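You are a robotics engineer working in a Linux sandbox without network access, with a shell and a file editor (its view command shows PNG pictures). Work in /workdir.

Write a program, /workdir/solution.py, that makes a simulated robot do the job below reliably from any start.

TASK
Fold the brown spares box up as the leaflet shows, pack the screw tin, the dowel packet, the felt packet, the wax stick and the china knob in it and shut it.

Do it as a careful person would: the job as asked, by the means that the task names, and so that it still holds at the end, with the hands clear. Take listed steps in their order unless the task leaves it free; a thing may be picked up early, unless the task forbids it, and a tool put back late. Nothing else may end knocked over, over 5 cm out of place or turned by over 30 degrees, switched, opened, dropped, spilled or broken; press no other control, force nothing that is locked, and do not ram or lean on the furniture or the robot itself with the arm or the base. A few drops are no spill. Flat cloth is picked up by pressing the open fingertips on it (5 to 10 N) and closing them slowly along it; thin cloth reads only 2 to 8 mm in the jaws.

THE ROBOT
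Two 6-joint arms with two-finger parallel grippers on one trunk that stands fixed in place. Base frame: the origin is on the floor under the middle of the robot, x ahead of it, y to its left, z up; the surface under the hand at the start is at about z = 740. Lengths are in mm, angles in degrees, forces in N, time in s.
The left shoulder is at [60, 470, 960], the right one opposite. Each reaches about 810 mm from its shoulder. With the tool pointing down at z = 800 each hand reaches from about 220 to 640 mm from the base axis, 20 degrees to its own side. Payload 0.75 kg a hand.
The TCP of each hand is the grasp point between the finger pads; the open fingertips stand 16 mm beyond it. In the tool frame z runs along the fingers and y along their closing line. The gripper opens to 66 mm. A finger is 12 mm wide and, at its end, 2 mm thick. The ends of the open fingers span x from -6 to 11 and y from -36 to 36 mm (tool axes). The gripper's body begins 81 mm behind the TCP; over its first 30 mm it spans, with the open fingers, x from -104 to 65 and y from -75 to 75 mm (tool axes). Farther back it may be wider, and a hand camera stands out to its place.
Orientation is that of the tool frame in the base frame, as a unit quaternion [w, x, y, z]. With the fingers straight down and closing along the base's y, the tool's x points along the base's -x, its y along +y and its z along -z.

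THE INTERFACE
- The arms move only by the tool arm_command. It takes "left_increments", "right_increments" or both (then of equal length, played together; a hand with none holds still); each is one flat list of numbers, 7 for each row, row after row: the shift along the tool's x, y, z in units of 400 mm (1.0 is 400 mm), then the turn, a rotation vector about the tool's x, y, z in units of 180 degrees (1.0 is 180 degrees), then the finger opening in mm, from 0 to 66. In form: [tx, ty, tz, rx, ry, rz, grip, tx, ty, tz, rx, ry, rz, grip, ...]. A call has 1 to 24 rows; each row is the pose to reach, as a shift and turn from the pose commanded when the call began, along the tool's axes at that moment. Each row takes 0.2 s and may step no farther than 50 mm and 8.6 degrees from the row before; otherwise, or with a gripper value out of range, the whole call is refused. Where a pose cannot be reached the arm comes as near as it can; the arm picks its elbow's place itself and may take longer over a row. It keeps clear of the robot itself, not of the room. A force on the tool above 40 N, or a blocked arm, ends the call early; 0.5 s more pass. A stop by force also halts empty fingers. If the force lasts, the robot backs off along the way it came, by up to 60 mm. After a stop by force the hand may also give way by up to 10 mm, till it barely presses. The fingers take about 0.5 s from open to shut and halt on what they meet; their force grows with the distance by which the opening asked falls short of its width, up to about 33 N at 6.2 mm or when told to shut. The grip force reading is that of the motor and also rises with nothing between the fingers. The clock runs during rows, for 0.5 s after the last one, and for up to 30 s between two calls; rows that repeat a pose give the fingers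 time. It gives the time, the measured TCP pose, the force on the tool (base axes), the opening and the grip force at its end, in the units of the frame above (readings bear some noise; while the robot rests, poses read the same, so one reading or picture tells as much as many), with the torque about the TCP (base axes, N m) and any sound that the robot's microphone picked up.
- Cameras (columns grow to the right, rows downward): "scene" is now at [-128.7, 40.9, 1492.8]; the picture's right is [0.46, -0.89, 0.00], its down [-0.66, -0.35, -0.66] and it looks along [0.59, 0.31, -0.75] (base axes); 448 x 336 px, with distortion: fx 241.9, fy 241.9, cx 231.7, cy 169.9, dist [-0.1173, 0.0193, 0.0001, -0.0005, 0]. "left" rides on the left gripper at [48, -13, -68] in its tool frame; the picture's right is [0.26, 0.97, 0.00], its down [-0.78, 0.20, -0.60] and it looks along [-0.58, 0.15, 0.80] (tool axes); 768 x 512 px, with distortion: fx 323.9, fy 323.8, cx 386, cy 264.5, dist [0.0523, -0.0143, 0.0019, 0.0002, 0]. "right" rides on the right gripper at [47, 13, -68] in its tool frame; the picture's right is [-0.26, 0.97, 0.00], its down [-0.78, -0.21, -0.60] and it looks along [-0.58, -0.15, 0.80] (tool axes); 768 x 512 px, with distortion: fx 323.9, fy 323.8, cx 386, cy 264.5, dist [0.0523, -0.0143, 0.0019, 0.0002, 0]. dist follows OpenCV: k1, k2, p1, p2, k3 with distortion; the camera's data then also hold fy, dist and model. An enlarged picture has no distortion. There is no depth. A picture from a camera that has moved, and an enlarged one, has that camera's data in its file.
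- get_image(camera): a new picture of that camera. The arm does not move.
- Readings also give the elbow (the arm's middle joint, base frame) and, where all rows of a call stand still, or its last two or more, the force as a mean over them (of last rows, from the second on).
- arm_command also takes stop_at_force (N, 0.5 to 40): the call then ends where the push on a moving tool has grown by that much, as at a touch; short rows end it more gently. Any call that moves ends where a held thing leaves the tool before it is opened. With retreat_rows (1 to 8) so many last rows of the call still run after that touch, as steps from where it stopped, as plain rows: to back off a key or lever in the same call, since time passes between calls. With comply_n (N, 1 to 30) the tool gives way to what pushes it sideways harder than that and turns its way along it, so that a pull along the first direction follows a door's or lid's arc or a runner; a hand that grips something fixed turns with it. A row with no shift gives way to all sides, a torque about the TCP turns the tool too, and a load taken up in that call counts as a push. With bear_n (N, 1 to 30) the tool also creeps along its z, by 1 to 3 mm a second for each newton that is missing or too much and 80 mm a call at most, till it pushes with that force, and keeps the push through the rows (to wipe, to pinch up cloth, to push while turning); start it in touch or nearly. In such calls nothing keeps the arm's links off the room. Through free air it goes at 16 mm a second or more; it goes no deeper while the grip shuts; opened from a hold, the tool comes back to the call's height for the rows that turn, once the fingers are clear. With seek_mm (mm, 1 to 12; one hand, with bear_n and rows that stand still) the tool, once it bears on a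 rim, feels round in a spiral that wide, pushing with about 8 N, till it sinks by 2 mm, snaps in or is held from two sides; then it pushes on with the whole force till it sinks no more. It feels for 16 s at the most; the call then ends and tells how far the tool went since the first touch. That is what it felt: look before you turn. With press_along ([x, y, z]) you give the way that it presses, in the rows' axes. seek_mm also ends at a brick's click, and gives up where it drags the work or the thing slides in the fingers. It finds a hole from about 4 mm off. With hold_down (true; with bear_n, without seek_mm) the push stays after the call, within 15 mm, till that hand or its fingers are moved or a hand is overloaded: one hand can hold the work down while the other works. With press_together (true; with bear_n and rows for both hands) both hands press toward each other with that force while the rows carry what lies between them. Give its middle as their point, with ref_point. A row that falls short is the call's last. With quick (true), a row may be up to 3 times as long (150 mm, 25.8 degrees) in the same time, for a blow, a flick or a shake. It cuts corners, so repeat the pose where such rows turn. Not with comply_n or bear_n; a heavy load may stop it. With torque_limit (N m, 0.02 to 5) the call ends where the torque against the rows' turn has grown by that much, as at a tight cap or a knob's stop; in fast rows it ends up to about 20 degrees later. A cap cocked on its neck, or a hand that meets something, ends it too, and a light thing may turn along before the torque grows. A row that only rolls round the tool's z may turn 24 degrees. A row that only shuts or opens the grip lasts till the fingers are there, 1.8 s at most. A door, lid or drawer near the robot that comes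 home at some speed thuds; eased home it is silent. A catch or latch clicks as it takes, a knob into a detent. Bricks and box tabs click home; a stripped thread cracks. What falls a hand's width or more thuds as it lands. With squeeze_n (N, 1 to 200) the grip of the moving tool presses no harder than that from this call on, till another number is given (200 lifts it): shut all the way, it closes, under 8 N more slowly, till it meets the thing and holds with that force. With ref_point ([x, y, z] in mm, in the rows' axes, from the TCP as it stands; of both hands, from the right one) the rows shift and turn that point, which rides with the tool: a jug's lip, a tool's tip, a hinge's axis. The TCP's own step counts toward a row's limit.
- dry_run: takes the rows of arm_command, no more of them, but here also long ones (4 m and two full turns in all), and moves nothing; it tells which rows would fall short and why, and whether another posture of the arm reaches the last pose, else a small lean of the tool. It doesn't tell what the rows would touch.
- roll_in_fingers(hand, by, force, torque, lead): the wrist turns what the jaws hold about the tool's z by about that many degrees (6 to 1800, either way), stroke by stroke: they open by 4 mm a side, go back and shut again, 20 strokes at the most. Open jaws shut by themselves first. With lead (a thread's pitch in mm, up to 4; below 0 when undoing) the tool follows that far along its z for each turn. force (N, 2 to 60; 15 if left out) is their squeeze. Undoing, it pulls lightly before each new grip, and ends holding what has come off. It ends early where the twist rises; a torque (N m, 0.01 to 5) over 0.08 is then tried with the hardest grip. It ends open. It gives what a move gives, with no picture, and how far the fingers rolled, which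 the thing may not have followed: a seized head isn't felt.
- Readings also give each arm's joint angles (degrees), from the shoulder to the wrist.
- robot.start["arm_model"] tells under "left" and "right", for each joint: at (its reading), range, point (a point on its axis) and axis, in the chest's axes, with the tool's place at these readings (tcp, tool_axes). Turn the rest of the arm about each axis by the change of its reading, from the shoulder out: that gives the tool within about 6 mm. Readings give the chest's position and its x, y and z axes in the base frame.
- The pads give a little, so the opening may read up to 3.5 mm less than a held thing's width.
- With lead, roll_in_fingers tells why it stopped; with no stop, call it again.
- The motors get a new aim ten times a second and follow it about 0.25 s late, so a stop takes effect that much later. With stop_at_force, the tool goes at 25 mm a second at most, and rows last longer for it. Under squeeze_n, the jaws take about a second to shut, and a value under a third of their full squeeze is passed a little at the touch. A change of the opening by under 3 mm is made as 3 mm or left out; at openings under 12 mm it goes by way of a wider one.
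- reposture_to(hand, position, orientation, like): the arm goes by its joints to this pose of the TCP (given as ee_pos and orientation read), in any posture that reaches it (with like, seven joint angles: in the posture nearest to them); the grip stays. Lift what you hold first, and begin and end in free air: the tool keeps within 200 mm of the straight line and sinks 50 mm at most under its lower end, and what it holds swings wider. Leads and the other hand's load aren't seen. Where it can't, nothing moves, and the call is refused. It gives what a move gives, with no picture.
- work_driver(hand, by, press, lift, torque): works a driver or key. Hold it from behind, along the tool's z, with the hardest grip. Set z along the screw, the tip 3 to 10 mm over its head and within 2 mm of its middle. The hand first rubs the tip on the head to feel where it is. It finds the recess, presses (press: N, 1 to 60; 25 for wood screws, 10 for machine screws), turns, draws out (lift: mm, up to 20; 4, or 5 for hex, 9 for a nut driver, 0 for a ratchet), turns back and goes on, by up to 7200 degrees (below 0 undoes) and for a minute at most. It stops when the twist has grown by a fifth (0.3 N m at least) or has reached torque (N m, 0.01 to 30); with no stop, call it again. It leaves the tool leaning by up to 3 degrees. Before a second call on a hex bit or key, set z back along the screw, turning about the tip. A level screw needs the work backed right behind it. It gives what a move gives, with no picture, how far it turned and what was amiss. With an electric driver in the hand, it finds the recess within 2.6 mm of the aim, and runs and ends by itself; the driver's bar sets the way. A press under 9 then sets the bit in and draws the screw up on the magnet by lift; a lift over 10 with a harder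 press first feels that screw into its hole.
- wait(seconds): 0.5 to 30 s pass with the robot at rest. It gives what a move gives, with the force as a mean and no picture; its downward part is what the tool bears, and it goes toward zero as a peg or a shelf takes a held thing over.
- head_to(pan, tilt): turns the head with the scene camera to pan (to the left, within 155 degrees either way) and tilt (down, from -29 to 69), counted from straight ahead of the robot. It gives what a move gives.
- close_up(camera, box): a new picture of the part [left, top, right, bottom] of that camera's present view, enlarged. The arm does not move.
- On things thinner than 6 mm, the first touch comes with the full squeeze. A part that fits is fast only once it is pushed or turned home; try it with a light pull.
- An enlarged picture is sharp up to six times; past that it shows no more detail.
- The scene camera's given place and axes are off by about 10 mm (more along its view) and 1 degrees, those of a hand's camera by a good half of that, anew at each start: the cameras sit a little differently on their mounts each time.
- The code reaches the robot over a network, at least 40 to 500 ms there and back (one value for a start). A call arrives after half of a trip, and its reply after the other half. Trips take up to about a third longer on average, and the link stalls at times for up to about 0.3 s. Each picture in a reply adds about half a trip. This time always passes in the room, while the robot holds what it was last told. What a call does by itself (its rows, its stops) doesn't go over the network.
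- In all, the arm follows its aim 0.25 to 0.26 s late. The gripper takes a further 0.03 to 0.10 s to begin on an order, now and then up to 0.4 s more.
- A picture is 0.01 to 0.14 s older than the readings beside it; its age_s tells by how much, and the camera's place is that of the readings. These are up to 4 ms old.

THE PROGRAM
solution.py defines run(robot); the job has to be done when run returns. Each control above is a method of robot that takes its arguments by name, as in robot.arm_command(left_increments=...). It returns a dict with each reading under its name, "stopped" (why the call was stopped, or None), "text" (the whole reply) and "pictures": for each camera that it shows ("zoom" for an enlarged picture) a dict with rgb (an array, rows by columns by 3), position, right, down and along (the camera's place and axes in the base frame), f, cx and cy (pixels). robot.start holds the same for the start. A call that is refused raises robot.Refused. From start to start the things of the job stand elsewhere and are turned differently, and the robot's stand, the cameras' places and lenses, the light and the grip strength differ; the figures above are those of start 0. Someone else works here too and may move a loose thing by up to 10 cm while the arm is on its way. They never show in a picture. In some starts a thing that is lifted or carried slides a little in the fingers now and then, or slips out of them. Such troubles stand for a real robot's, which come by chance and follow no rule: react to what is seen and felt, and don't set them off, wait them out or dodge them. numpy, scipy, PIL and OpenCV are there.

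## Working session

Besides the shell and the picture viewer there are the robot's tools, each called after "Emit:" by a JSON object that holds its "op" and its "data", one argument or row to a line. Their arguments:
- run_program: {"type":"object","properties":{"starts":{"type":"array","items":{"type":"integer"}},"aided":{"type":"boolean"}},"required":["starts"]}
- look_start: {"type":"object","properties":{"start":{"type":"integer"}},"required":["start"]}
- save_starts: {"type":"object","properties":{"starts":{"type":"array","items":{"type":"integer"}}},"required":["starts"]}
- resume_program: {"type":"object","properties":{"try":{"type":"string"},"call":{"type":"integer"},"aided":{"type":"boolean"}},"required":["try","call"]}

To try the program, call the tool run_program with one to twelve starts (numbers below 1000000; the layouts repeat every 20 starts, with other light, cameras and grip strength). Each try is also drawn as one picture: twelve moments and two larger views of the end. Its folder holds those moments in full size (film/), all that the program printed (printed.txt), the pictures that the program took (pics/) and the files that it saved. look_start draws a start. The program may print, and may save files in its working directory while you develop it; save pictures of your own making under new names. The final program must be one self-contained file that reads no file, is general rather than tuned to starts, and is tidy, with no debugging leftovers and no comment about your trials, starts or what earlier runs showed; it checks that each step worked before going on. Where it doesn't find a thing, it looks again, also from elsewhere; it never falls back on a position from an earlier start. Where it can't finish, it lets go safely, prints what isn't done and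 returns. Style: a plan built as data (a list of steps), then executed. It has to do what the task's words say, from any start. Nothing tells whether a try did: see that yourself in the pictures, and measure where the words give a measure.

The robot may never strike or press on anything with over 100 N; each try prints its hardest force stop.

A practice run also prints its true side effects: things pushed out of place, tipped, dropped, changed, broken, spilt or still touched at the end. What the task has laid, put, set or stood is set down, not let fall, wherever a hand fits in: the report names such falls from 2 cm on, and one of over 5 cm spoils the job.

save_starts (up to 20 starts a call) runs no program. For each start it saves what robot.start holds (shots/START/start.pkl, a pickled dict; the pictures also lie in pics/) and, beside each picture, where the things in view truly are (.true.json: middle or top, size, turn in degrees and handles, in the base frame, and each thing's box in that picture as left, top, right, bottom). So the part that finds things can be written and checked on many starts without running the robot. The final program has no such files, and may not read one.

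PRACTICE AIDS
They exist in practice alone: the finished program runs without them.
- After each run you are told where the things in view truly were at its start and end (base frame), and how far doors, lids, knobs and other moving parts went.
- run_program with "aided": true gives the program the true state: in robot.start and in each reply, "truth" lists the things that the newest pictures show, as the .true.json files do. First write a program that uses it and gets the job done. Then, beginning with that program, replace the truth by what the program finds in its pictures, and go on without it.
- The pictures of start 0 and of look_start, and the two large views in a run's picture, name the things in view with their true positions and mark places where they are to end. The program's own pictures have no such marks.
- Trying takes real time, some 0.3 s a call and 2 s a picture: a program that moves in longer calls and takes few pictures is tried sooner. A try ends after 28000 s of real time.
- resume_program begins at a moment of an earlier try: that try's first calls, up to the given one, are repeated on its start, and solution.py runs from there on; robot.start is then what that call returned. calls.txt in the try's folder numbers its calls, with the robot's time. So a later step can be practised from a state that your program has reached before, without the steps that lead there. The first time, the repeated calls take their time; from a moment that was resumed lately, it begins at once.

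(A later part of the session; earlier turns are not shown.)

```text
truly, parts that move: brown spares box left side turns from 90 (shut) to 0 (open) degrees: 0 at the start, 0 to 151.2 on the way, 89.4 at the end; brown spares box left back ear turns from 90 (shut) to 0 (open) degrees: 0 at the start, -36.9 to 140.7 on the way, 89.5 at the end; brown spares box back wall turns from 90 (shut) to 0 (open) degrees: -0 at the start, -0.1 to 87.7 on the way, 87.7 at the end; brown spares box left front ear turns from 90 (shut) to 0 (open) degrees: -0 at the start, -36.9 to 148.6 on the way, 89.6 at the end; brown spares box front wall turns from 90 (shut) to 0 (open) degrees: -0 at the start, -1.1 to 112 on the way, 89.5 at the end; brown spares box left lid wing turns from 90 (shut) to 0 (open) degrees: 0 at the start, 0 to 156.7 on the way, 90.2 at the end; brown spares box wall top turns from 90 (shut) to 0 (open) degrees: -0 at the start, -0 to 143.2 on the way, 90.9 at the end; brown spares box lid turns from 90 (shut) to 0 (open) degrees: 0 at the start, 0 to 93 on the way, 93 at the end
The box is folded, packed and shut.

start 606: the program ran to its end; ended at 2576 s after 1408 calls; force stops 0; side effects: none; picture: runs/139_start606/film.png
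truly, at the start (base frame, mm): brown spares box middle [484.0, 311.0, 741.0], turned 5.0 degrees; screw tin middle [525.0, -54.0, 753.0], turned 179.0 degrees; brown spares box inside top [484.0, 313.0, 743.0], turned 5.0 degrees; dowel packet middle [502.0, 39.0, 753.0], turned -175.0 degrees; felt packet middle [440.0, -50.0, 752.0], turned 171.0 degrees; wax stick middle [386.0, 41.0, 752.0], turned 174.0 degrees; china knob middle [362.0, -51.0, 756.0], turned 179.0 degrees; flat grey tray middle [443.0, -6.0, 745.0], turned 179.0 degrees; brown spares box left front ear middle [370.0, 193.0, 741.0], turned to -0.0 degrees (shut 90.0, open 0.0); brown spares box left side middle [360.0, 300.0, 741.0], turned to 0.0 degrees (shut 90.0, open 0.0); brown spares box front wall middle [494.0, 202.0, 741.0], turned to -0.0 degrees (shut 90.0, open 0.0); brown spares box wall top middle [497.0, 171.0, 741.0], turned to -0.0 degrees (shut 90.0, open 0.0); brown spares box left back ear middle [351.0, 407.0, 741.0], turned to 0.0 degrees (shut 90.0, open 0.0); brown spares box inner wall middle [500.0, 141.0, 741.0], turned to -0.0 degrees (shut 90.0, open 0.0); brown spares box back wall middle [474.0, 420.0, 741.0], turned to -0.0 degrees (shut 90.0, open 0.0); brown spares box right front ear middle [617.0, 215.0, 741.0], turned to -0.0 degrees (shut 90.0, open 0.0)
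truly, at the end (base frame, mm): brown spares box middle [444.0, 339.0, 741.0], turned 1.0 degrees; screw tin middle [525.0, -54.0, 753.0], turned 179.0 degrees; brown spares box inside top [444.0, 341.0, 743.0], turned 1.0 degrees; dowel packet middle [502.0, 39.0, 753.0], turned -175.0 degrees; felt packet middle [440.0, -50.0, 752.0], turned 171.0 degrees; wax stick middle [386.0, 41.0, 752.0], turned 174.0 degrees; china knob middle [362.0, -51.0, 756.0], turned 179.0 degrees; brown spares box left lid wing middle [349.0, 554.0, 763.0], turned to 90.9 degrees (shut 90.0, open 0.0); brown spares box lid flap middle [440.0, 636.0, 763.0], turned to 71.0 degrees (shut 90.0, open 0.0); brown spares box left back ear middle [376.0, 419.0, 769.0], turned to 83.9 degrees (shut 90.0, open 0.0); brown spares box lid middle [441.0, 552.0, 741.0], turned to 0.0 degrees (shut 90.0, open 0.0); brown spares box right lid wing middle [533.0, 557.0, 763.0], turned to 90.6 degrees (shut 90.0, open 0.0); brown spares box back wall middle [443.0, 448.0, 741.0], turned to 0.0 degrees (shut 90.0, open 0.0); brown spares box right back ear middle [511.0, 422.0, 769.0], turned to 82.2 degrees (shut 90.0, open 0.0); brown spares box left side middle [348.0, 338.0, 769.0], turned to 89.7 degrees (shut 90.0, open 0.0); brown spares box wall top middle [446.0, 261.0, 796.0], turned to 94.7 degrees (shut 90.0, open 0.0)
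truly, parts that move: brown spares box left front ear turns from 90 (shut) to 0 (open) degrees: -0 at the start, -29.6 to 150 on the way, 89.6 at the end; brown spares box left side turns from 90 (shut) to 0 (open) degrees: 0 at the start, 0 to 148 on the way, 89.7 at the end; brown spares box front wall turns from 90 (shut) to 0 (open) degrees: -0 at the start, -0.1 to 111.2 on the way, 89.5 at the end; brown spares box wall top turns from 90 (shut) to 0 (open) degrees: -0 at the start, -0 to 149.4 on the way, 94.7 at the end; brown spares box left back ear turns from 90 (shut) to 0 (open) degrees: 0 at the start, -29.7 to 145.4 on the way, 83.9 at the end; brown spares box inner wall turns from 90 (shut) to 0 (open) degrees: -0 at the start, -2 to 107.6 on the way, 84.5 at the end; brown spares box back wall turns from 90 (shut) to 0 (open) degrees: -0 at the start, -0.1 to -0 on the way, 0 at the end; brown spares box right front ear turns from 90 (shut) to 0 (open) degrees: -0 at the start, -26.2 to 150 on the way, 89.6 at the end
Not done: crease the back wall, find the parts, pack the screw tin, pack the dowel packet, pack the felt packet, pack the wax stick, pack the china knob, check that all is in the box, put the tray back, shut the lid, take the hand away

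start 607: the program ran to its end; ended at 2369 s after 1401 calls; force stops 0; side effects: none; picture: runs/139_start607/film.png
truly, at the start (base frame, mm): brown spares box middle [423.0, 401.0, 741.0], turned 30.0 degrees; screw tin middle [457.0, 99.0, 753.0], turned -93.0 degrees; brown spares box inside top [423.0, 403.0, 743.0], turned 30.0 degrees; dowel packet middle [363.0, 80.0, 753.0], turned -87.0 degrees; felt packet middle [450.0, 15.0, 752.0], turned -101.0 degrees; wax stick middle [357.0, -36.0, 752.0], turned -98.0 degrees; china knob middle [447.0, -63.0, 756.0], turned -93.0 degrees; brown spares box front wall middle [478.0, 306.0, 741.0], turned to -0.0 degrees (shut 90.0, open 0.0); brown spares box left side middle [316.0, 339.0, 741.0], turned to 0.0 degrees (shut 90.0, open 0.0); brown spares box wall top middle [493.0, 280.0, 741.0], turned to -0.0 degrees (shut 90.0, open 0.0); brown spares box left front ear middle [370.0, 246.0, 741.0], turned to -0.0 degrees (shut 90.0, open 0.0); brown spares box inner wall middle [508.0, 253.0, 741.0], turned to -0.0 degrees (shut 90.0, open 0.0); brown spares box back wall middle [369.0, 496.0, 741.0], turned to -0.0 degrees (shut 90.0, open 0.0); brown spares box right side middle [531.0, 463.0, 741.0], turned to -0.0 degrees (shut 90.0, open 0.0); brown spares box right front ear middle [585.0, 370.0, 741.0], turned to -0.0 degrees (shut 90.0, open 0.0); brown spares box left back ear middle [262.0, 432.0, 741.0], turned to 0.0 degrees (shut 90.0, open 0.0)
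truly, at the end (base frame, mm): brown spares box middle [444.0, 430.0, 742.0], turned -1.0 degrees; screw tin middle [457.0, 99.0, 753.0], turned -93.0 degrees; brown spares box inside top [444.0, 432.0, 743.0], turned -1.0 degrees; dowel packet middle [363.0, 80.0, 753.0], turned -87.0 degrees; felt packet middle [450.0, 15.0, 752.0], turned -101.0 degrees; wax stick middle [357.0, -36.0, 752.0], turned -98.0 degrees; china knob middle [447.0, -63.0, 756.0], turned -93.0 degrees; brown spares box left back ear middle [378.0, 516.0, 769.0], turned to 77.6 degrees (shut 90.0, open 0.0); brown spares box left side middle [348.0, 432.0, 769.0], turned to 90.2 degrees (shut 90.0, open 0.0); brown spares box left lid wing middle [356.0, 648.0, 763.0], turned to 90.5 degrees (shut 90.0, open 0.0); brown spares box back wall middle [446.0, 539.0, 742.0], turned to -0.0 degrees (shut 90.0, open 0.0); brown spares box wall top middle [443.0, 352.0, 796.0], turned to 94.9 degrees (shut 90.0, open 0.0); brown spares box right back ear middle [513.0, 512.0, 769.0], turned to 80.6 degrees (shut 90.0, open 0.0); brown spares box lid middle [447.0, 643.0, 741.0], turned to 0.0 degrees (shut 90.0, open 0.0); brown spares box inner wall middle [443.0, 355.0, 769.0], turned to 85.5 degrees (shut 90.0, open 0.0); brown spares box lid flap middle [449.0, 727.0, 763.0], turned to 71.2 degrees (shut 90.0, open 0.0)
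truly, parts that move: brown spares box front wall turns from 90 (shut) to 0 (open) degrees: -0 at the start, -0.8 to 108.7 on the way, 89.6 at the end; brown spares box left side turns from 90 (shut) to 0 (open) degrees: 0 at the start, 0 to 150.5 on the way, 90.2 at the end; brown spares box wall top turns from 90 (shut) to 0 (open) degrees: -0 at the start, -0 to 151.2 on the way, 94.9 at the end; brown spares box left front ear turns from 90 (shut) to 0 (open) degrees: -0 at the start, -42.8 to 151 on the way, 89.6 at the end; brown spares box inner wall turns from 90 (shut) to 0 (open) degrees: -0 at the start, -1.4 to 106.1 on the way, 85.5 at the end; brown spares box back wall turns from 90 (shut) to 0 (open) degrees: -0 at the start, -1.7 to 0.2 on the way, -0 at the end; brown spares box right side turns from 90 (shut) to 0 (open) degrees: -0 at the start, -0 to 149.4 on the way, 89.9 at the end; brown spares box right front ear turns from 90 (shut) to 0 (open) degrees: -0 at the start, -32.7 to 151.2 on the way, 89.6 at the end
Not done: crease the back wall, find the parts, pack the screw tin, pack the dowel packet, pack the felt packet, pack the wax stick, pack the china knob, check that all is in the box, put the tray back, shut the lid, take the hand away

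start 610: the program ran to its end; ended at 2424 s after 1431 calls; force stops 0; side effects: none; picture: runs/139_start610/film.png
truly, at the start (base frame, mm): brown spares box middle [448.0, 405.0, 741.0], turned -8.0 degrees; screw tin middle [403.0, -66.0, 753.0], turned 92.0 degrees; brown spares box inside top [448.0, 407.0, 743.0], turned -8.0 degrees; dowel packet middle [495.0, -38.0, 753.0], turned 98.0 degrees; felt packet middle [403.0, 19.0, 752.0], turned 84.0 degrees; wax stick middle [491.0, 78.0, 752.0], turned 87.0 degrees; china knob middle [398.0, 97.0, 756.0], turned 92.0 degrees; brown spares box left side middle [325.0, 423.0, 741.0], turned to 0.0 degrees (shut 90.0, open 0.0); brown spares box left front ear middle [309.0, 317.0, 741.0], turned to -0.0 degrees (shut 90.0, open 0.0); brown spares box front wall middle [432.0, 297.0, 741.0], turned to -0.0 degrees (shut 90.0, open 0.0); brown spares box left back ear middle [341.0, 530.0, 741.0], turned to 0.0 degrees (shut 90.0, open 0.0); brown spares box wall top middle [427.0, 266.0, 741.0], turned to -0.0 degrees (shut 90.0, open 0.0); brown spares box back wall middle [464.0, 513.0, 741.0], turned to -0.0 degrees (shut 90.0, open 0.0); brown spares box inner wall middle [423.0, 236.0, 741.0], turned to -0.0 degrees (shut 90.0, open 0.0); brown spares box right side middle [571.0, 387.0, 741.0], turned to 0.0 degrees (shut 90.0, open 0.0); brown spares box right front ear middle [555.0, 280.0, 741.0], turned to -0.0 degrees (shut 90.0, open 0.0)
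truly, at the end (base frame, mm): brown spares box left lid wing middle [360.0, 429.0, 774.0], turned to 88.1 degrees (shut 90.0, open 0.0); brown spares box lid middle [452.0, 432.0, 795.0], turned to 93.4 degrees (shut 90.0, open 0.0); brown spares box left side middle [356.0, 425.0, 769.0], turned to 89.5 degrees (shut 90.0, open 0.0); brown spares box back wall middle [453.0, 507.0, 769.0], turned to 87.7 degrees (shut 90.0, open 0.0); brown spares box wall top middle [452.0, 346.0, 796.0], turned to 91.5 degrees (shut 90.0, open 0.0); brown spares box lid flap middle [452.0, 354.0, 770.0], turned to 86.4 degrees (shut 90.0, open 0.0); brown spares box inner wall middle [452.0, 350.0, 769.0], turned to 87.7 degrees (shut 90.0, open 0.0); brown spares box front wall middle [452.0, 343.0, 769.0], turned to 89.5 degrees (shut 90.0, open 0.0); brown spares box right lid wing middle [545.0, 428.0, 774.0], turned to 89.2 degrees (shut 90.0, open 0.0); brown spares box right side middle [549.0, 424.0, 769.0], turned to 89.5 degrees (shut 90.0, open 0.0)
truly, parts that move: brown spares box left side turns from 90 (shut) to 0 (open) degrees: 0 at the start, 0 to 151.7 on the way, 89.5 at the end; brown spares box left front ear turns from 90 (shut) to 0 (open) degrees: -0 at the start, -47.3 to 154.1 on the way, 89.6 at the end; brown spares box front wall turns from 90 (shut) to 0 (open) degrees: -0 at the start, -0.4 to 116.8 on the way, 89.5 at the end; brown spares box left back ear turns from 90 (shut) to 0 (open) degrees: 0 at the start, -47.3 to 140.7 on the way, 89.5 at the end; brown spares box wall top turns from 90 (shut) to 0 (open) degrees: -0 at the start, -0 to 149.8 on the way, 91.5 at the end; brown spares box back wall turns from 90 (shut) to 0 (open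) degrees: -0 at the start, -1.5 to 87.7 on the way, 87.7 at the end; brown spares box inner wall turns from 90 (shut) to 0 (open) degrees: -0 at the start, -3 to 109 on the way, 87.7 at the end; brown spares box right side turns from 90 (shut) to 0 (open) degrees: 0 at the start, 0 to 149.8 on the way, 89.5 at the end
The box is folded, packed and shut.

start 612: the program ran to its end; ended at 1987 s after 1303 calls; force stops 0; side effects: none; picture: runs/139_start612/film.png
truly, at the start (base frame, mm): brown spares box middle [468.0, 365.0, 741.0], turned 10.0 degrees; screw tin middle [551.0, -50.0, 753.0], turned -173.0 degrees; brown spares box inside top [467.0, 367.0, 743.0], turned 10.0 degrees; dowel packet middle [515.0, 38.0, 753.0], turned -167.0 degrees; felt packet middle [467.0, -59.0, 752.0], turned 179.0 degrees; wax stick middle [400.0, 23.0, 752.0], turned -178.0 degrees; china knob middle [389.0, -71.0, 756.0], turned -173.0 degrees; flat grey tray middle [463.0, -15.0, 745.0], turned -173.0 degrees; brown spares box left side middle [346.0, 343.0, 741.0], turned to 0.0 degrees (shut 90.0, open 0.0); brown spares box back wall middle [448.0, 473.0, 741.0], turned to -0.0 degrees (shut 90.0, open 0.0); brown spares box left back ear middle [326.0, 449.0, 741.0], turned to 0.0 degrees (shut 90.0, open 0.0); brown spares box front wall middle [488.0, 258.0, 741.0], turned to -0.0 degrees (shut 90.0, open 0.0); brown spares box left front ear middle [365.0, 237.0, 741.0], turned to -0.0 degrees (shut 90.0, open 0.0); brown spares box wall top middle [493.0, 227.0, 741.0], turned to -0.0 degrees (shut 90.0, open 0.0); brown spares box right side middle [590.0, 388.0, 741.0], turned to 0.0 degrees (shut 90.0, open 0.0); brown spares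 box right back ear middle [570.0, 494.0, 741.0], turned to 0.0 degrees (shut 90.0, open 0.0)
truly, at the end (base frame, mm): brown spares box middle [442.0, 394.0, 742.0], turned 0.0 degrees; screw tin middle [551.0, -50.0, 753.0], turned -173.0 degrees; brown spares box inside top [442.0, 395.0, 743.0], turned 0.0 degrees; dowel packet middle [515.0, 38.0, 753.0], turned -167.0 degrees; felt packet middle [467.0, -59.0, 752.0], turned 179.0 degrees; wax stick middle [400.0, 23.0, 752.0], turned -178.0 degrees; china knob middle [389.0, -71.0, 756.0], turned -173.0 degrees; brown spares box left lid wing middle [349.0, 610.0, 763.0], turned to 89.8 degrees (shut 90.0, open 0.0); brown spares box left back ear middle [374.0, 477.0, 769.0], turned to 80.0 degrees (shut 90.0, open 0.0); brown spares box left side middle [345.0, 393.0, 769.0], turned to 89.7 degrees (shut 90.0, open 0.0); brown spares box lid middle [441.0, 607.0, 741.0], turned to 0.0 degrees (shut 90.0, open 0.0); brown spares box lid flap middle [441.0, 691.0, 763.0], turned to 70.6 degrees (shut 90.0, open 0.0); brown spares box back wall middle [441.0, 503.0, 742.0], turned to -0.0 degrees (shut 90.0, open 0.0); brown spares box right back ear middle [509.0, 477.0, 769.0], turned to 80.2 degrees (shut 90.0, open 0.0); brown spares box right lid wing middle [533.0, 611.0, 763.0], turned to 90.8 degrees (shut 90.0, open 0.0); brown spares box wall top middle [442.0, 315.0, 796.0], turned to 94.7 degrees (shut 90.0, open 0.0)
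truly, parts that move: brown spares box left side turns from 90 (shut) to 0 (open) degrees: 0 at the start, 0 to 148.7 on the way, 89.7 at the end; brown spares box back wall turns from 90 (shut) to 0 (open) degrees: -0 at the start, -0.1 to 0.2 on the way, -0 at the end; brown spares box left back ear turns from 90 (shut) to 0 (open) degrees: 0 at the start, -27.9 to 142.6 on the way, 80 at the end; brown spares box front wall turns from 90 (shut) to 0 (open) degrees: -0 at the start, -1.2 to 112.8 on the way, 89.5 at the end; brown spares box left front ear turns from 90 (shut) to 0 (open) degrees: -0 at the start, -27.9 to 151.6 on the way, 89.6 at the end; brown spares box wall top turns from 90 (shut) to 0 (open) degrees: -0 at the start, -0 to 148.5 on the way, 94.7 at the end; brown spares box right side turns from 90 (shut) to 0 (open) degrees: 0 at the start, 0 to 148.7 on the way, 89.7 at the end; brown spares box right back ear turns from 90 (shut) to 0 (open) degrees: 0 at the start, -29.4 to 142.8 on the way, 80.2 at the end
Not done: crease the back wall, find the parts, pack the screw tin, pack the dowel packet, pack the felt packet, pack the wax stick, pack the china knob, check that all is in the box, put the tray back, shut the lid, take the hand away

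start 613: the program ran to its end; ended at 2568 s after 1545 calls; force stops 0; side effects: none; picture: runs/139_start613/film.png
truly, at the start (base frame, mm): brown spares box middle [463.0, 362.0, 741.0], turned 0.0 degrees; screw tin middle [513.0, -65.0, 753.0], turned 176.0 degrees; brown spares box inside top [463.0, 364.0, 743.0], turned 0.0 degrees; dowel packet middle [495.0, 29.0, 753.0], turned -178.0 degrees; felt packet middle [429.0, -57.0, 752.0], turned 168.0 degrees; wax stick middle [379.0, 37.0, 752.0], turned 171.0 degrees; china knob middle [351.0, -53.0, 756.0], turned 176.0 degrees; flat grey tray middle [434.0, -13.0, 745.0], turned 176.0 degrees; brown spares box left front ear middle [340.0, 253.0, 741.0], turned to -0.0 degrees (shut 90.0, open 0.0); brown spares box left side middle [339.0, 361.0, 741.0], turned to 0.0 degrees (shut 90.0, open 0.0); brown spares box inner wall middle [465.0, 191.0, 741.0], turned to -0.0 degrees (shut 90.0, open 0.0); brown spares box front wall middle [464.0, 253.0, 741.0], turned to -0.0 degrees (shut 90.0, open 0.0); brown spares box wall top middle [464.0, 222.0, 741.0], turned to -0.0 degrees (shut 90.0, open 0.0); brown spares box left back ear middle [339.0, 469.0, 741.0], turned to 0.0 degrees (shut 90.0, open 0.0)
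truly, at the end (base frame, mm): brown spares box back wall middle [440.0, 472.0, 769.0], turned to 87.7 degrees (shut 90.0, open 0.0); brown spares box lid middle [439.0, 396.0, 796.0], turned to 92.8 degrees (shut 90.0, open 0.0); brown spares box left lid wing middle [348.0, 393.0, 774.0], turned to 90.6 degrees (shut 90.0, open 0.0); brown spares box left side middle [343.0, 389.0, 769.0], turned to 89.4 degrees (shut 90.0, open 0.0); brown spares box wall top middle [439.0, 311.0, 796.0], turned to 91.7 degrees (shut 90.0, open 0.0); brown spares box right lid wing middle [531.0, 393.0, 774.0], turned to 91.9 degrees (shut 90.0, open 0.0); brown spares box lid flap middle [439.0, 319.0, 772.0], turned to 87.0 degrees (shut 90.0, open 0.0); brown spares box right side middle [536.0, 389.0, 769.0], turned to 89.4 degrees (shut 90.0, open 0.0); brown spares box front wall middle [439.0, 307.0, 769.0], turned to 89.5 degrees (shut 90.0, open 0.0)
truly, parts that move: brown spares box left front ear turns from 90 (shut) to 0 (open) degrees: -0 at the start, -42.8 to 150.1 on the way, 89.6 at the end; brown spares box left side turns from 90 (shut) to 0 (open) degrees: 0 at the start, 0 to 150.2 on the way, 89.4 at the end; brown spares box inner wall turns from 90 (shut) to 0 (open) degrees: -0 at the start, -1.3 to 108.4 on the way, 87.6 at the end; brown spares box front wall turns from 90 (shut) to 0 (open) degrees: -0 at the start, -0.6 to 107.4 on the way, 89.5 at the end; brown spares box wall top turns from 90 (shut) to 0 (open) degrees: -0 at the start, -0 to 151.1 on the way, 91.7 at the end; brown spares box left back ear turns from 90 (shut) to 0 (open) degrees: 0 at the start, -42.8 to 146.5 on the way, 89.5 at the end; brown spares box back wall turns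 from 90 (shut) to 0 (open) degrees: -0 at the start, -4.2 to 87.7 on the way, 87.7 at the end; brown spares box left lid wing turns from 90 (shut) to 0 (open) degrees: 0 at the start, 0 to 157.2 on the way, 90.6 at the end
The box is folded, packed and shut.

start 615: the program ran to its end; ended at 2051 s after 1319 calls; force stops 0; side effects: none; picture: runs/139_start615/film.png
truly, at the start (base frame, mm): brown spares box middle [437.0, 340.0, 741.0], turned 16.0 degrees; screw tin middle [521.0, 59.0, 753.0], turned -96.0 degrees; brown spares box inside top [436.0, 341.0, 743.0], turned 16.0 degrees; dowel packet middle [427.0, 44.0, 753.0], turned -90.0 degrees; felt packet middle [511.0, -25.0, 752.0], turned -104.0 degrees; wax stick middle [416.0, -72.0, 752.0], turned -101.0 degrees; china knob middle [505.0, -103.0, 756.0], turned -96.0 degrees; flat grey tray middle [467.0, -19.0, 745.0], turned -96.0 degrees; brown spares box left front ear middle [347.0, 203.0, 741.0], turned to -0.0 degrees (shut 90.0, open 0.0); brown spares box inner wall middle [483.0, 176.0, 741.0], turned to -0.0 degrees (shut 90.0, open 0.0); brown spares box wall top middle [475.0, 205.0, 741.0], turned to -0.0 degrees (shut 90.0, open 0.0); brown spares box left side middle [317.0, 306.0, 741.0], turned to 0.0 degrees (shut 90.0, open 0.0); brown spares box front wall middle [467.0, 235.0, 741.0], turned to -0.0 degrees (shut 90.0, open 0.0); brown spares box left back ear middle [288.0, 410.0, 741.0], turned to 0.0 degrees (shut 90.0, open 0.0); brown spares box back wall middle [407.0, 445.0, 741.0], turned to -0.0 degrees (shut 90.0, open 0.0)
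truly, at the end (base frame, mm): brown spares box middle [450.0, 366.0, 742.0], turned 0.0 degrees; screw tin middle [521.0, 59.0, 753.0], turned -96.0 degrees; brown spares box inside top [450.0, 368.0, 743.0], turned 0.0 degrees; dowel packet middle [427.0, 44.0, 753.0], turned -90.0 degrees; felt packet middle [511.0, -25.0, 752.0], turned -104.0 degrees; wax stick middle [416.0, -72.0, 752.0], turned -101.0 degrees; china knob middle [505.0, -103.0, 756.0], turned -96.0 degrees; brown spares box left lid wing middle [359.0, 583.0, 763.0], turned to 89.5 degrees (shut 90.0, open 0.0); brown spares box left back ear middle [383.0, 448.0, 769.0], turned to 82.7 degrees (shut 90.0, open 0.0); brown spares box lid flap middle [452.0, 663.0, 763.0], turned to 70.8 degrees (shut 90.0, open 0.0); brown spares box lid middle [451.0, 579.0, 741.0], turned to 0.0 degrees (shut 90.0, open 0.0); brown spares box left side middle [354.0, 367.0, 769.0], turned to 89.7 degrees (shut 90.0, open 0.0); brown spares box back wall middle [451.0, 475.0, 741.0], turned to -0.0 degrees (shut 90.0, open 0.0); brown spares box right back ear middle [518.0, 449.0, 769.0], turned to 79.8 degrees (shut 90.0, open 0.0); brown spares box right lid wing middle [543.0, 582.0, 763.0], turned to 90.4 degrees (shut 90.0, open 0.0); brown spares box wall top middle [450.0, 288.0, 796.0], turned to 94.7 degrees (shut 90.0, open 0.0)
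truly, parts that move: brown spares box left front ear turns from 90 (shut) to 0 (open) degrees: -0 at the start, -35.1 to 152.5 on the way, 89.6 at the end; brown spares box inner wall turns from 90 (shut) to 0 (open) degrees: -0 at the start, -2.8 to 106.2 on the way, 84.5 at the end; brown spares box wall top turns from 90 (shut) to 0 (open) degrees: -0 at the start, -0 to 149.9 on the way, 94.7 at the end; brown spares box left side turns from 90 (shut) to 0 (open) degrees: 0 at the start, 0 to 148.8 on the way, 89.7 at the end; brown spares box front wall turns from 90 (shut) to 0 (open) degrees: -0 at the start, -0.1 to 116.3 on the way, 89.6 at the end; brown spares box left back ear turns from 90 (shut) to 0 (open) degrees: 0 at the start, -35 to 144.6 on the way, 82.7 at the end; brown spares box back wall turns from 90 (shut) to 0 (open) degrees: -0 at the start, -0.2 to 0.2 on the way, -0 at the end; brown spares box lid turns from 90 (shut) to 0 (open) degrees: -0 at the start, -0.1 to 0.3 on the way, 0 at the end
Not done: crease the back wall, find the parts, pack the screw tin, pack the dowel packet, pack the felt packet, pack the wax stick, pack the china knob, check that all is in the box, put the tray back, shut the lid, take the hand away

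start 617: the program ran to its end; ended at 2361 s after 1238 calls; force stops 0; side effects: none; picture: runs/139_start617/film.png
truly, at the start (base frame, mm): brown spares box middle [413.0, 380.0, 741.0], turned -29.0 degrees; screw tin middle [534.0, 16.0, 753.0], turned -158.0 degrees; brown spares box inside top [414.0, 382.0, 743.0], turned -29.0 degrees; dowel packet middle [476.0, 92.0, 753.0], turned -152.0 degrees; felt packet middle [455.0, -14.0, 752.0], turned -166.0 degrees; wax stick middle [369.0, 48.0, 752.0], turned -163.0 degrees; china knob middle [383.0, -46.0, 756.0], turned -158.0 degrees; flat grey tray middle [440.0, 27.0, 745.0], turned -158.0 degrees; brown spares box back wall middle [467.0, 475.0, 741.0], turned to -0.0 degrees (shut 90.0, open 0.0); brown spares box right side middle [521.0, 319.0, 741.0], turned to 0.0 degrees (shut 90.0, open 0.0); brown spares box front wall middle [360.0, 285.0, 741.0], turned to -0.0 degrees (shut 90.0, open 0.0); brown spares box left side middle [305.0, 441.0, 741.0], turned to 0.0 degrees (shut 90.0, open 0.0); brown spares box right back ear middle [574.0, 413.0, 741.0], turned to 0.0 degrees (shut 90.0, open 0.0); brown spares box wall top middle [344.0, 258.0, 741.0], turned to -0.0 degrees (shut 90.0, open 0.0); brown spares box left back ear middle [358.0, 535.0, 741.0], turned to 0.0 degrees (shut 90.0, open 0.0); brown spares box right front ear middle [468.0, 225.0, 741.0], turned to -0.0 degrees (shut 90.0, open 0.0)
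truly, at the end (base frame, mm): brown spares box middle [399.0, 407.0, 742.0], turned -1.0 degrees; screw tin middle [534.0, 16.0, 753.0], turned -158.0 degrees; brown spares box inside top [399.0, 408.0, 743.0], turned -1.0 degrees; dowel packet middle [476.0, 92.0, 753.0], turned -152.0 degrees; felt packet middle [455.0, -14.0, 752.0], turned -166.0 degrees; wax stick middle [369.0, 48.0, 752.0], turned -163.0 degrees; china knob middle [383.0, -46.0, 756.0], turned -158.0 degrees; brown spares box left back ear middle [332.0, 490.0, 769.0], turned to 80.8 degrees (shut 90.0, open 0.0); brown spares box left lid wing middle [310.0, 624.0, 763.0], turned to 91.5 degrees (shut 90.0, open 0.0); brown spares box left side middle [302.0, 408.0, 769.0], turned to 89.8 degrees (shut 90.0, open 0.0); brown spares box right back ear middle [467.0, 488.0, 769.0], turned to 82.2 degrees (shut 90.0, open 0.0); brown spares box back wall middle [400.0, 516.0, 742.0], turned to -0.0 degrees (shut 90.0, open 0.0); brown spares box lid middle [401.0, 620.0, 741.0], turned to 0.0 degrees (shut 90.0, open 0.0); brown spares box lid flap middle [402.0, 704.0, 763.0], turned to 70.5 degrees (shut 90.0, open 0.0); brown spares box right lid wing middle [493.0, 622.0, 763.0], turned to 90.4 degrees (shut 90.0, open 0.0); brown spares box wall top middle [398.0, 328.0, 796.0], turned to 94.9 degrees (shut 90.0, open 0.0)
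truly, parts that move: brown spares box back wall turns from 90 (shut) to 0 (open) degrees: -0 at the start, -0.1 to 0.1 on the way, -0 at the end; brown spares box right side turns from 90 (shut) to 0 (open) degrees: 0 at the start, 0 to 148.8 on the way, 89.9 at the end; brown spares box front wall turns from 90 (shut) to 0 (open) degrees: -0 at the start, -0.1 to 111.9 on the way, 89.6 at the end; brown spares box left side turns from 90 (shut) to 0 (open) degrees: 0 at the start, 0 to 147.9 on the way, 89.8 at the end; brown spares box right back ear turns from 90 (shut) to 0 (open) degrees: 0 at the start, -30.2 to 143.6 on the way, 82.2 at the end; brown spares box wall top turns from 90 (shut) to 0 (open) degrees: -0 at the start, -0 to 151 on the way, 94.9 at the end; brown spares box left back ear turns from 90 (shut) to 0 (open) degrees: 0 at the start, -31.5 to 141.8 on the way, 80.8 at the end; brown spares box right front ear turns from 90 (shut) to 0 (open) degrees: -0 at the start, -29.8 to 151.4 on the way, 89.6 at the end
Not done: crease the back wall, find the parts, pack the screw tin, pack the dowel packet, pack the felt packet, pack the wax stick, pack the china knob, check that all is in the box, put the tray back, shut the lid, take the hand away

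start 619: the program ran to its end; ended at 2536 s after 1417 calls; force stops 0; side effects: none; picture: runs/139_start619/film.png
truly, at the start (base frame, mm): brown spares box middle [458.0, 397.0, 741.0], turned -9.0 degrees; screw tin middle [477.0, 126.0, 753.0], turned -90.0 degrees; brown spares box inside top [459.0, 399.0, 743.0], turned -9.0 degrees; dowel packet middle [385.0, 101.0, 753.0], turned -84.0 degrees; felt packet middle [475.0, 41.0, 752.0], turned -98.0 degrees; wax stick middle [385.0, -15.0, 752.0], turned -95.0 degrees; china knob middle [477.0, -37.0, 756.0], turned -90.0 degrees; flat grey tray middle [431.0, 43.0, 745.0], turned -90.0 degrees; brown spares box left front ear middle [320.0, 309.0, 741.0], turned to -0.0 degrees (shut 90.0, open 0.0); brown spares box front wall middle [442.0, 289.0, 741.0], turned to -0.0 degrees (shut 90.0, open 0.0); brown spares box wall top middle [437.0, 258.0, 741.0], turned to -0.0 degrees (shut 90.0, open 0.0); brown spares box inner wall middle [432.0, 228.0, 741.0], turned to -0.0 degrees (shut 90.0, open 0.0); brown spares box left side middle [336.0, 416.0, 741.0], turned to 0.0 degrees (shut 90.0, open 0.0); brown spares box right front ear middle [565.0, 272.0, 741.0], turned to -0.0 degrees (shut 90.0, open 0.0); brown spares box left back ear middle [352.0, 522.0, 741.0], turned to 0.0 degrees (shut 90.0, open 0.0); brown spares box back wall middle [475.0, 505.0, 741.0], turned to -0.0 degrees (shut 90.0, open 0.0)
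truly, at the end (base frame, mm): brown spares box left lid wing middle [355.0, 425.0, 774.0], turned to 90.4 degrees (shut 90.0, open 0.0); brown spares box lid middle [446.0, 428.0, 795.0], turned to 93.0 degrees (shut 90.0, open 0.0); brown spares box back wall middle [446.0, 504.0, 769.0], turned to 87.7 degrees (shut 90.0, open 0.0); brown spares box left side middle [350.0, 421.0, 769.0], turned to 89.5 degrees (shut 90.0, open 0.0); brown spares box wall top middle [447.0, 342.0, 796.0], turned to 92.8 degrees (shut 90.0, open 0.0); brown spares box lid flap middle [447.0, 351.0, 771.0], turned to 86.8 degrees (shut 90.0, open 0.0); brown spares box inner wall middle [447.0, 346.0, 769.0], turned to 86.5 degrees (shut 90.0, open 0.0); brown spares box right lid wing middle [538.0, 425.0, 774.0], turned to 90.6 degrees (shut 90.0, open 0.0); brown spares box front wall middle [447.0, 339.0, 769.0], turned to 89.5 degrees (shut 90.0, open 0.0); brown spares box right side middle [543.0, 421.0, 769.0], turned to 89.5 degrees (shut 90.0, open 0.0)
truly, parts that move: brown spares box left front ear turns from 90 (shut) to 0 (open) degrees: -0 at the start, -38 to 153.7 on the way, 89.6 at the end; brown spares box front wall turns from 90 (shut) to 0 (open) degrees: -0 at the start, -0.1 to 116.3 on the way, 89.5 at the end; brown spares box wall top turns from 90 (shut) to 0 (open) degrees: -0 at the start, -0 to 150.4 on the way, 92.8 at the end; brown spares box inner wall turns from 90 (shut) to 0 (open) degrees: -0 at the start, -2.5 to 105.4 on the way, 86.5 at the end; brown spares box left side turns from 90 (shut) to 0 (open) degrees: 0 at the start, 0 to 149.2 on the way, 89.5 at the end; brown spares box right front ear turns from 90 (shut) to 0 (open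) degrees: -0 at the start, -29.9 to 154.2 on the way, 89.6 at the end; brown spares box left back ear turns from 90 (shut) to 0 (open) degrees: 0 at the start, -38 to 143.9 on the way, 89.5 at the end; brown spares box back wall turns from 90 (shut) to 0 (open) degrees: -0 at the start, -0.3 to 87.7 on the way, 87.7 at the end
The box is folded, packed and shut.

start 608: the program ran to its end; ended at 2288 s after 1323 calls; force stops 0; side effects: none; picture: runs/139_start608/film.png
truly, at the start (base frame, mm): brown spares box middle [398.0, 423.0, 741.0], turned -24.0 degrees; screw tin middle [463.0, 124.0, 753.0], turned -100.0 degrees; brown spares box inside top [399.0, 424.0, 743.0], turned -24.0 degrees; dowel packet middle [368.0, 116.0, 753.0], turned -94.0 degrees; felt packet middle [446.0, 41.0, 752.0], turned -108.0 degrees; wax stick middle [348.0, 2.0, 752.0], turned -105.0 degrees; china knob middle [434.0, -36.0, 756.0], turned -100.0 degrees; flat grey tray middle [403.0, 51.0, 745.0], turned -100.0 degrees; brown spares box front wall middle [353.0, 323.0, 741.0], turned to -0.0 degrees (shut 90.0, open 0.0); brown spares box wall top middle [341.0, 295.0, 741.0], turned to -0.0 degrees (shut 90.0, open 0.0); brown spares box left front ear middle [241.0, 375.0, 741.0], turned to -0.0 degrees (shut 90.0, open 0.0); brown spares box left side middle [285.0, 473.0, 741.0], turned to 0.0 degrees (shut 90.0, open 0.0); brown spares box inner wall middle [328.0, 267.0, 741.0], turned to -0.0 degrees (shut 90.0, open 0.0); brown spares box right front ear middle [467.0, 274.0, 741.0], turned to -0.0 degrees (shut 90.0, open 0.0); brown spares box back wall middle [443.0, 522.0, 741.0], turned to -0.0 degrees (shut 90.0, open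 0.0); brown spares box right side middle [511.0, 372.0, 741.0], turned to 0.0 degrees (shut 90.0, open 0.0)
truly, at the end (base frame, mm): brown spares box middle [394.0, 447.0, 742.0], turned 2.0 degrees; screw tin middle [463.0, 124.0, 753.0], turned -100.0 degrees; brown spares box inside top [394.0, 449.0, 743.0], turned 2.0 degrees; dowel packet middle [368.0, 116.0, 753.0], turned -94.0 degrees; felt packet middle [446.0, 41.0, 752.0], turned -108.0 degrees; wax stick middle [348.0, 2.0, 752.0], turned -105.0 degrees; china knob middle [434.0, -36.0, 756.0], turned -100.0 degrees; brown spares box left back ear middle [324.0, 529.0, 769.0], turned to 80.3 degrees (shut 90.0, open 0.0); brown spares box left lid wing middle [296.0, 661.0, 763.0], turned to 89.7 degrees (shut 90.0, open 0.0); brown spares box left side middle [298.0, 445.0, 769.0], turned to 89.8 degrees (shut 90.0, open 0.0); brown spares box right back ear middle [459.0, 532.0, 769.0], turned to 80.3 degrees (shut 90.0, open 0.0); brown spares box back wall middle [391.0, 557.0, 741.0], turned to -0.0 degrees (shut 90.0, open 0.0); brown spares box lid middle [388.0, 661.0, 741.0], turned to 0.0 degrees (shut 90.0, open 0.0); brown spares box wall top middle [396.0, 369.0, 796.0], turned to 94.9 degrees (shut 90.0, open 0.0); brown spares box right lid wing middle [480.0, 667.0, 763.0], turned to 90.0 degrees (shut 90.0, open 0.0); brown spares box lid flap middle [386.0, 744.0, 763.0], turned to 71.6 degrees (shut 90.0, open 0.0)
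truly, parts that move: brown spares box front wall turns from 90 (shut) to 0 (open) degrees: -0 at the start, -0.1 to 111.3 on the way, 89.6 at the end; brown spares box wall top turns from 90 (shut) to 0 (open) degrees: -0 at the start, -0 to 152.2 on the way, 94.9 at the end; brown spares box left front ear turns from 90 (shut) to 0 (open) degrees: -0 at the start, -30.3 to 151.1 on the way, 89.6 at the end; brown spares box left side turns from 90 (shut) to 0 (open) degrees: 0 at the start, 0 to 148.7 on the way, 89.8 at the end; brown spares box inner wall turns from 90 (shut) to 0 (open) degrees: -0 at the start, -2.2 to 101.8 on the way, 85.5 at the end; brown spares box right front ear turns from 90 (shut) to 0 (open) degrees: -0 at the start, -33.9 to 151.3 on the way, 89.6 at the end; brown spares box back wall turns from 90 (shut) to 0 (open) degrees: -0 at the start, -0.4 to 0.1 on the way, -0 at the end; brown spares box right side turns from 90 (shut) to 0 (open) degrees: 0 at the start, 0 to 149.6 on the way, 90.1 at the end
Not done: crease the back wall, find the parts, pack the screw tin, pack the dowel packet, pack the felt packet, pack the wax stick, pack the china knob, check that all is in the box, put the tray back, shut the lid, take the hand away
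```

```bash
cd /workdir && cp old/final_e.py solution.py && grep -n "def tip_up" -A24 dev/f_fold.py && grep -n "def tip_up" -A16 old/final_e.py && cat dev/b_arm.py
```

```text
310:def tip_up(arm, c):
311-    """Creases the back wall, which lies on the table, by tipping the box over it and back.
312-
313-    The box levers the fingers apart, so they take the front wall at its foot.
314-    Where the box is pressed too hard on the table, the move goes on a little higher.
315-    """
316-    hold = take_wall(arm, c, 8)
317-    arm.path([(arm.aim, 0)], squeeze_n=FULL_GRIP)
318-    hinge, angles = np.array([0, HALF_V, 0]), range(0, 91, 5)
319-    for sink in (3, -1, -4, -7):
320-        way = [c.box.pose @ at(rx(-a), hinge, hinge - Z * np.clip(sink, -.15 * a, .15 * a)) @ hold for a in angles]
321-        with contextlib.suppress(Trouble):
322-            arm.path(way[min(nearest(way, arm.aim) + 1, len(way) - 1):], hold=0)
323-            break
324-    note(arm, 'tipped%d' % sink)
325-    arm.path(way[nearest(way, arm.aim)::-1])
326-    release_wall(arm)
327-
328-
329-def on_lid(wall, lid, radius=LID):
330-    """A point on the lid's outer face, in the plane across the back wall's crease."""
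331-    return WALL * heading(wall) + radius * heading(wall + lid) + CARD / 2 * heading(wall + lid - 90)
332-
333-
334-def shut_lid(arm, c):
1260:def tip_up(arm, c):
1261-    """Creases the back wall, which lies on the table, by tipping the box over it and back.
1262-
1263-    The box levers the fingers apart, so they take the front wall at its foot.
1264-    """
1265-    hold = take_wall(arm, c, 8)
1266-    arm.path([(arm.aim, 0)], squeeze_n=FULL_GRIP)
1267-    hinge = np.array([0, HALF_V, 0])
1268-    way = [c.box.pose @ at(rx(-a), hinge, hinge - Z * min(3, .15 * a)) @ hold for a in range(0, 91, 5)]
1269-    arm.path(way[1:], hold=0)
1270-    arm.path(way[::-1])
1271-    release_wall(arm)
1272-
1273-
1274-def on_lid(wall, lid, radius=LID):
1275-    """A point on the lid's outer face, in the plane across the back wall's crease."""
1276-    return WALL * heading(wall) + radius * heading(wall + lid) + CARD / 2 * heading(wall + lid - 90)
# ---------------------------------------------------------------- the arms

SIDE = {'left': -1, 'right': 1}
Q_LOW = np.array([-175, -104, 2, -175, -105, -175.0])
Q_HIGH = np.array([175, 70, 178, 175, 126, 175.0])
ELBOW_BEND, LINK, HAND = 59.55, 300.0, 199.7
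TOOL_AXES = np.array([[0, 0, 1], [0, 1, 0], [-1, 0, 0.0]])
DOWN = frame(-Z, Y)
OPEN = 66.0
TIP = np.array([3.3, 0, 16])
FULL_GRIP = 200
MOUNT = {name: pose(frame([-.577, -.153 * m, .802], [-.778, -.205 * m, -.597]), [47.4, 12.5 * m, -68.4])
         for name, m in SIDE.items()}


def shoulder(name):
    return np.array([60, -470.0 * SIDE[name], 960])


def chain(name, q):
    """The tool's pose, and a point and the direction of each joint's axis."""
    m, S = SIDE[name], shoulder(name)
    R1 = rz(m * q[0])
    R2 = R1 @ ry(q[1])
    R3 = R2 @ ry(q[2] - 90)
    R4 = R3 @ rx(m * q[3])
    R5 = R4 @ ry(q[4])
    R6 = R5 @ rx(m * q[5])
    E = S + R2 @ [ELBOW_BEND, 0, LINK]
    W = E + R3[:, 0] * LINK
    axes = np.array([m * Z, R1[:, 1], R1[:, 1], m * R3[:, 0], R4[:, 1], m * R5[:, 0]])
    return pose(R6 @ TOOL_AXES, W + R6[:, 0] * HAND), np.array([S, S, E, W, W, W]), axes


def fk(name, q):
    return chain(name, q)[0]


def ik(name, T, near=None):
    m, R6 = SIDE[name], T[:3, :3] @ TOOL_AXES.T
    d = T[:3, 3] - HAND * R6[:, 0] - shoulder(name)
    a, b, span = math.hypot(ELBOW_BEND, LINK), LINK, np.linalg.norm(d)
    if not 80 < span < a + b - 0.01:
        return None
    q1, up = bearing(d), bearing([math.hypot(d[0], d[1]), d[2]])
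    q2 = 90 - up - math.degrees(math.acos((a * a + span * span - b * b) / (2 * a * span))) - bearing([LINK, ELBOW_BEND])
    q3 = 90 - up + math.degrees(math.acos((b * b + span * span - a * a) / (2 * b * span))) - q2
    M = (rz(q1) @ ry(q2 + q3 - 90)).T @ R6
    q5 = math.degrees(math.acos(np.clip(M[0, 0], -1, 1)))
    both = [np.array([m * q1, q2, q3, m * bearing([-s * M[2, 0], s * M[1, 0]]), s * q5,
                      m * bearing([s * M[0, 2], s * M[0, 1]])]) for s in (1, -1)]
    return both[0] if near is None else min(both, key=lambda q: np.abs(q - near)[3:].sum())


def lead(name, q, way, push=None):
    """How far the soft joints must be told beyond q to get there against sag and friction, and to push with a force."""
    T, P, A = chain(name, q)
    masses = [((P[1] + P[2]) / 2, 0.8, 1), ((P[2] + P[3]) / 2, 0.7, 2), (0.6 * P[3] + 0.4 * T[:3, 3], 0.8, 5)]
    weight = sum(-9.81e-3 * mass * np.cross(A, p - P)[:, 2] * (np.arange(6) <= link) for p, mass, link in masses)
    friction = np.array([.2, .6, .5, .1, .15, .03])
    torque = friction * way
    if push is not None:
        torque = torque + np.cross(A, T[:3, 3] - P) @ push / 1000
    side = np.clip(torque / friction, -1, 1)
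    play = np.array([.19, .42 + .09 * abs(weight[1]), .41, .17, .22, .18])
    sag = np.array([0, .15, 0, 0, 0, 0]) + np.array([0, .17, .145, .5, .55, 0]) * weight
    return side * play - sag + (torque - friction * side) / np.array([3.5, 6.5, 6.5, .9, 1.8, .5])


def margin(q):
    return min(*(q - Q_LOW), *(Q_HIGH - q), 168 - q[2])


class Slipped(Trouble):
    """What the hand carried has left it."""


class Arm:
    """One arm, moved in true poses: the errors of its readings and the give of its joints are allowed for."""

    def __init__(self, robot, name):
        self.robot, self.name = robot, name
        self.offset, self.shift, self.mount = np.zeros(6), np.zeros(3), MOUNT[name]
        self.way, self.extra_press = np.zeros(6), 0.0
        self.carrying, self.clicks = False, 0
        self.take(robot.start)
        self.sent, self.aim_q, self.grip = self.q.copy(), self.q.copy(), self.width

    def take(self, reply):
        q = np.delete(reply[self.name + '_joint angles'], 2)
        T, P, A = chain(self.name, q)
        J = np.radians(np.cross(A, T[:3, 3] - P).T)
        self.q = q + J.T @ np.linalg.solve(J @ J.T + 16 * np.eye(3), np.array(reply[self.name + '_ee_pos']) - T[:3, 3])
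        self.width, self.force = reply[self.name + '_grip_width'], np.array(reply[self.name + '_ft_force'])
        self.clicks += 'click' in reply['text']
        self.reply = reply

    def true(self, q):
        return moved(fk(self.name, q + self.offset), self.shift)

    @property
    def now(self):
        return self.true(self.q)

    @property
    def aim(self):
        return self.true(self.aim_q)

    def joints(self, T, near=None):
        q = ik(self.name, moved(T, -self.shift), None if near is None else near + self.offset)
        return None if q is None else q - self.offset

    def room(self, *poses):
        """How far the joints stay from their limits on the way through the poses; below 0 where that can't be gone."""
        q, least = None, 999
        for T in poses:
            q = self.joints(T, q)
            if q is None:
                return -999
            least = min(least, margin(q))
        return least

    def wait(self, seconds):
        self.take(self.robot.wait(seconds=seconds))

    def swing(self, T):
        """Goes to a pose in free air by the joints."""
        q = self.joints(T)
        if q is None:
            raise Trouble('a pose is out of reach')
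        way = np.sign(q - self.q)
        sent = q + lead(self.name, q, way)
        C = fk(self.name, sent)
        reply = self.robot.reposture_to(hand=self.name, position=C[:3, 3].tolist(),
                                        orientation=np.roll(Rotation.from_matrix(C[:3, :3]).as_quat(), 1).tolist(),
                                        like=np.insert(sent, 2, 0).tolist())
        self.sent, self.aim_q, self.way = sent, q, way
        self.heed(reply)

    def heed(self, reply):
        """Takes in a move's reply. Gives the row at which a released grip cut it short, if it did."""
        self.take(reply)
        if not reply['stopped']:
            return None
        self.sent = self.q + lead(self.name, self.q, 0)
        row = re.search(r'row (\d+).*held thing', reply['stopped'])
        if row and not self.carrying:
            return int(row.group(1))
        self.aim_q = self.q.copy()
        raise (Slipped if row else Trouble)(reply['stopped'])

    def send(self, rows, **options):
        """Plays rows of (joint angles, opening)."""
        while rows:
            start, q0, g0, flat, ends = inv(fk(self.name, self.sent)), self.sent, self.grip, [], []
            for q, g in rows:
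                mm, deg = gap(fk(self.name, q0), fk(self.name, q))
                n = max(1, math.ceil(mm / 45), math.ceil(deg / 8))
                if ends and ends[-1] + n > 24:
                    break
                for f in np.arange(1, n + 1) / n:
                    D = start @ fk(self.name, q0 + (q - q0) * f)
                    flat += [*(D[:3, 3] / 400), *(rotvec(D[:3, :3]) / 180), min(OPEN, max(0, g0 + (g - g0) * f))]
                q0, g0 = q, g
                ends.append(len(flat) // 7)
            reply = self.robot.arm_command(**{self.name + '_increments': [float(a) for a in flat]}, **options)
            self.sent, self.grip = q0, g0
            cut = self.heed(reply)
            done = len(ends) if cut is None else sum(end < cut for end in ends)
            self.grip = g0 if cut is None else rows[done][1]
            rows = rows[done:]

    def path(self, points, mm=25, deg=6.5, hold=1, push=None, **options):
        """Goes in straight lines through poses, or (pose, opening) pairs, at so many mm and degrees a row."""
        rows, A, g0, q, turned_at = [], self.aim, self.grip, self.aim_q, self.aim_q
        for point in points:
            B, g = point if isinstance(point, tuple) else (point, g0)
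            far, round_by = gap(A, B)
            n = max(1, math.ceil(far / mm - 1e-6), math.ceil(round_by / deg - 1e-6))
            todo = [(i / n, 1 / n) for i in range(n, 0, -1)]
            while todo:
                f, step = todo.pop()
                ahead = self.joints(blend(A, B, f), q)
                if ahead is None or (ahead < Q_LOW).any() or (ahead > Q_HIGH).any():
                    raise Trouble('a path leaves the reach of the arm')
                if abs(ahead[3] - q[3]) > 6 and step > .02 / n:
                    todo += [(f, step / 2), (f - step / 2, step / 2)]
                    continue
                q = ahead
                going = np.abs(q - turned_at) > 0.08
                self.way, turned_at = np.where(going, np.sign(q - turned_at), self.way), np.where(going, q, turned_at)
                rows.append((q + lead(self.name, q, self.way, push), g0 + (g - g0) * f))
            A, g0 = B, g
        self.aim_q = q
        self.send(rows + rows[-1:] * hold, **options)

    def bear(self, points, force, **options):
        """Runs through the points pressing down, and corrects the press by what is felt on the way."""
        for i in range(0, len(points), 3):
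            self.path(points[i:i + 3], hold=0, push=-Z * (force + self.extra_press), **options)
            note(self, '.bear')
            self.extra_press = np.clip(self.extra_press + .6 * (force - self.force[2]), -10, 12)

    def close(self, T, force):
        """Shuts the fingers at a pose and waits till they have come to rest."""
        self.path([(T, 0)], hold=4, squeeze_n=force)
        for _ in range(8):
            before = self.width
            self.wait(.5)
            if before - self.width < .4:
                break

    def rise(self, by):
        self.path([moved(self.aim, Z * by)], hold=0)

    def above(self, T, height, q):
        """The pose straight over T at that height, or as high as the joints allow."""
        while T[2, 3] < height - 1:
            higher = moved(T, Z * min(10, height - T[2, 3]))
            ahead = self.joints(higher, q)
            if ahead is None or margin(ahead) < 1:
                break
            T, q = higher, ahead
        return T

    def travel(self, T, opening=OPEN, height=TABLE + 190):
        """Goes up to a safe height, over, and down to the pose."""
        self.extra_press = 0.0
        up, over = self.above(self.aim, height, self.aim_q), self.above(T, height, None)
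        if up[2, 3] > self.aim[2, 3] + 1:
            self.path([(up, opening)], mm=35, hold=0)
        self.swing(over)
        if over[2, 3] > T[2, 3] or self.grip != opening:
            self.path([(T, opening)], mm=30)

    def let_go(self):
        """Opens the hand and draws it back and up from wherever it is."""
        self.carrying = False
        for _ in range(3):
            T = self.aim
            back = moved(T, 8 * Z - 12 * T[:3, 2])
            try:
                return self.path([(back, OPEN), moved(back, 40 * Z - 50 * T[:3, 2])], mm=8, squeeze_n=FULL_GRIP)
            except (Trouble, self.robot.Refused):
                continue


class Ghost(Arm):
    """A stand-in for an arm that goes through a move in thought only."""

    def __init__(self, arm):
        vars(self).update(vars(arm), robot=None, least=999)

    def wait(self, seconds):
        pass

    def swing(self, T):
        self.q = self.aim_q = self.joints(T)
        if self.room(T) < 0:
            raise Trouble('a pose is out of reach')

    def send(self, rows, **options):
        self.q = self.aim_q
        for q, self.grip in rows:
            self.least, self.width = min(self.least, margin(q)), self.grip

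    def rehearse(self, move, *args):
        """How far the joints would stay from their limits; below 0 where the move can't be made."""
        try:
            move(self, *args)
        except Trouble:
            return -999
        return self.least
```

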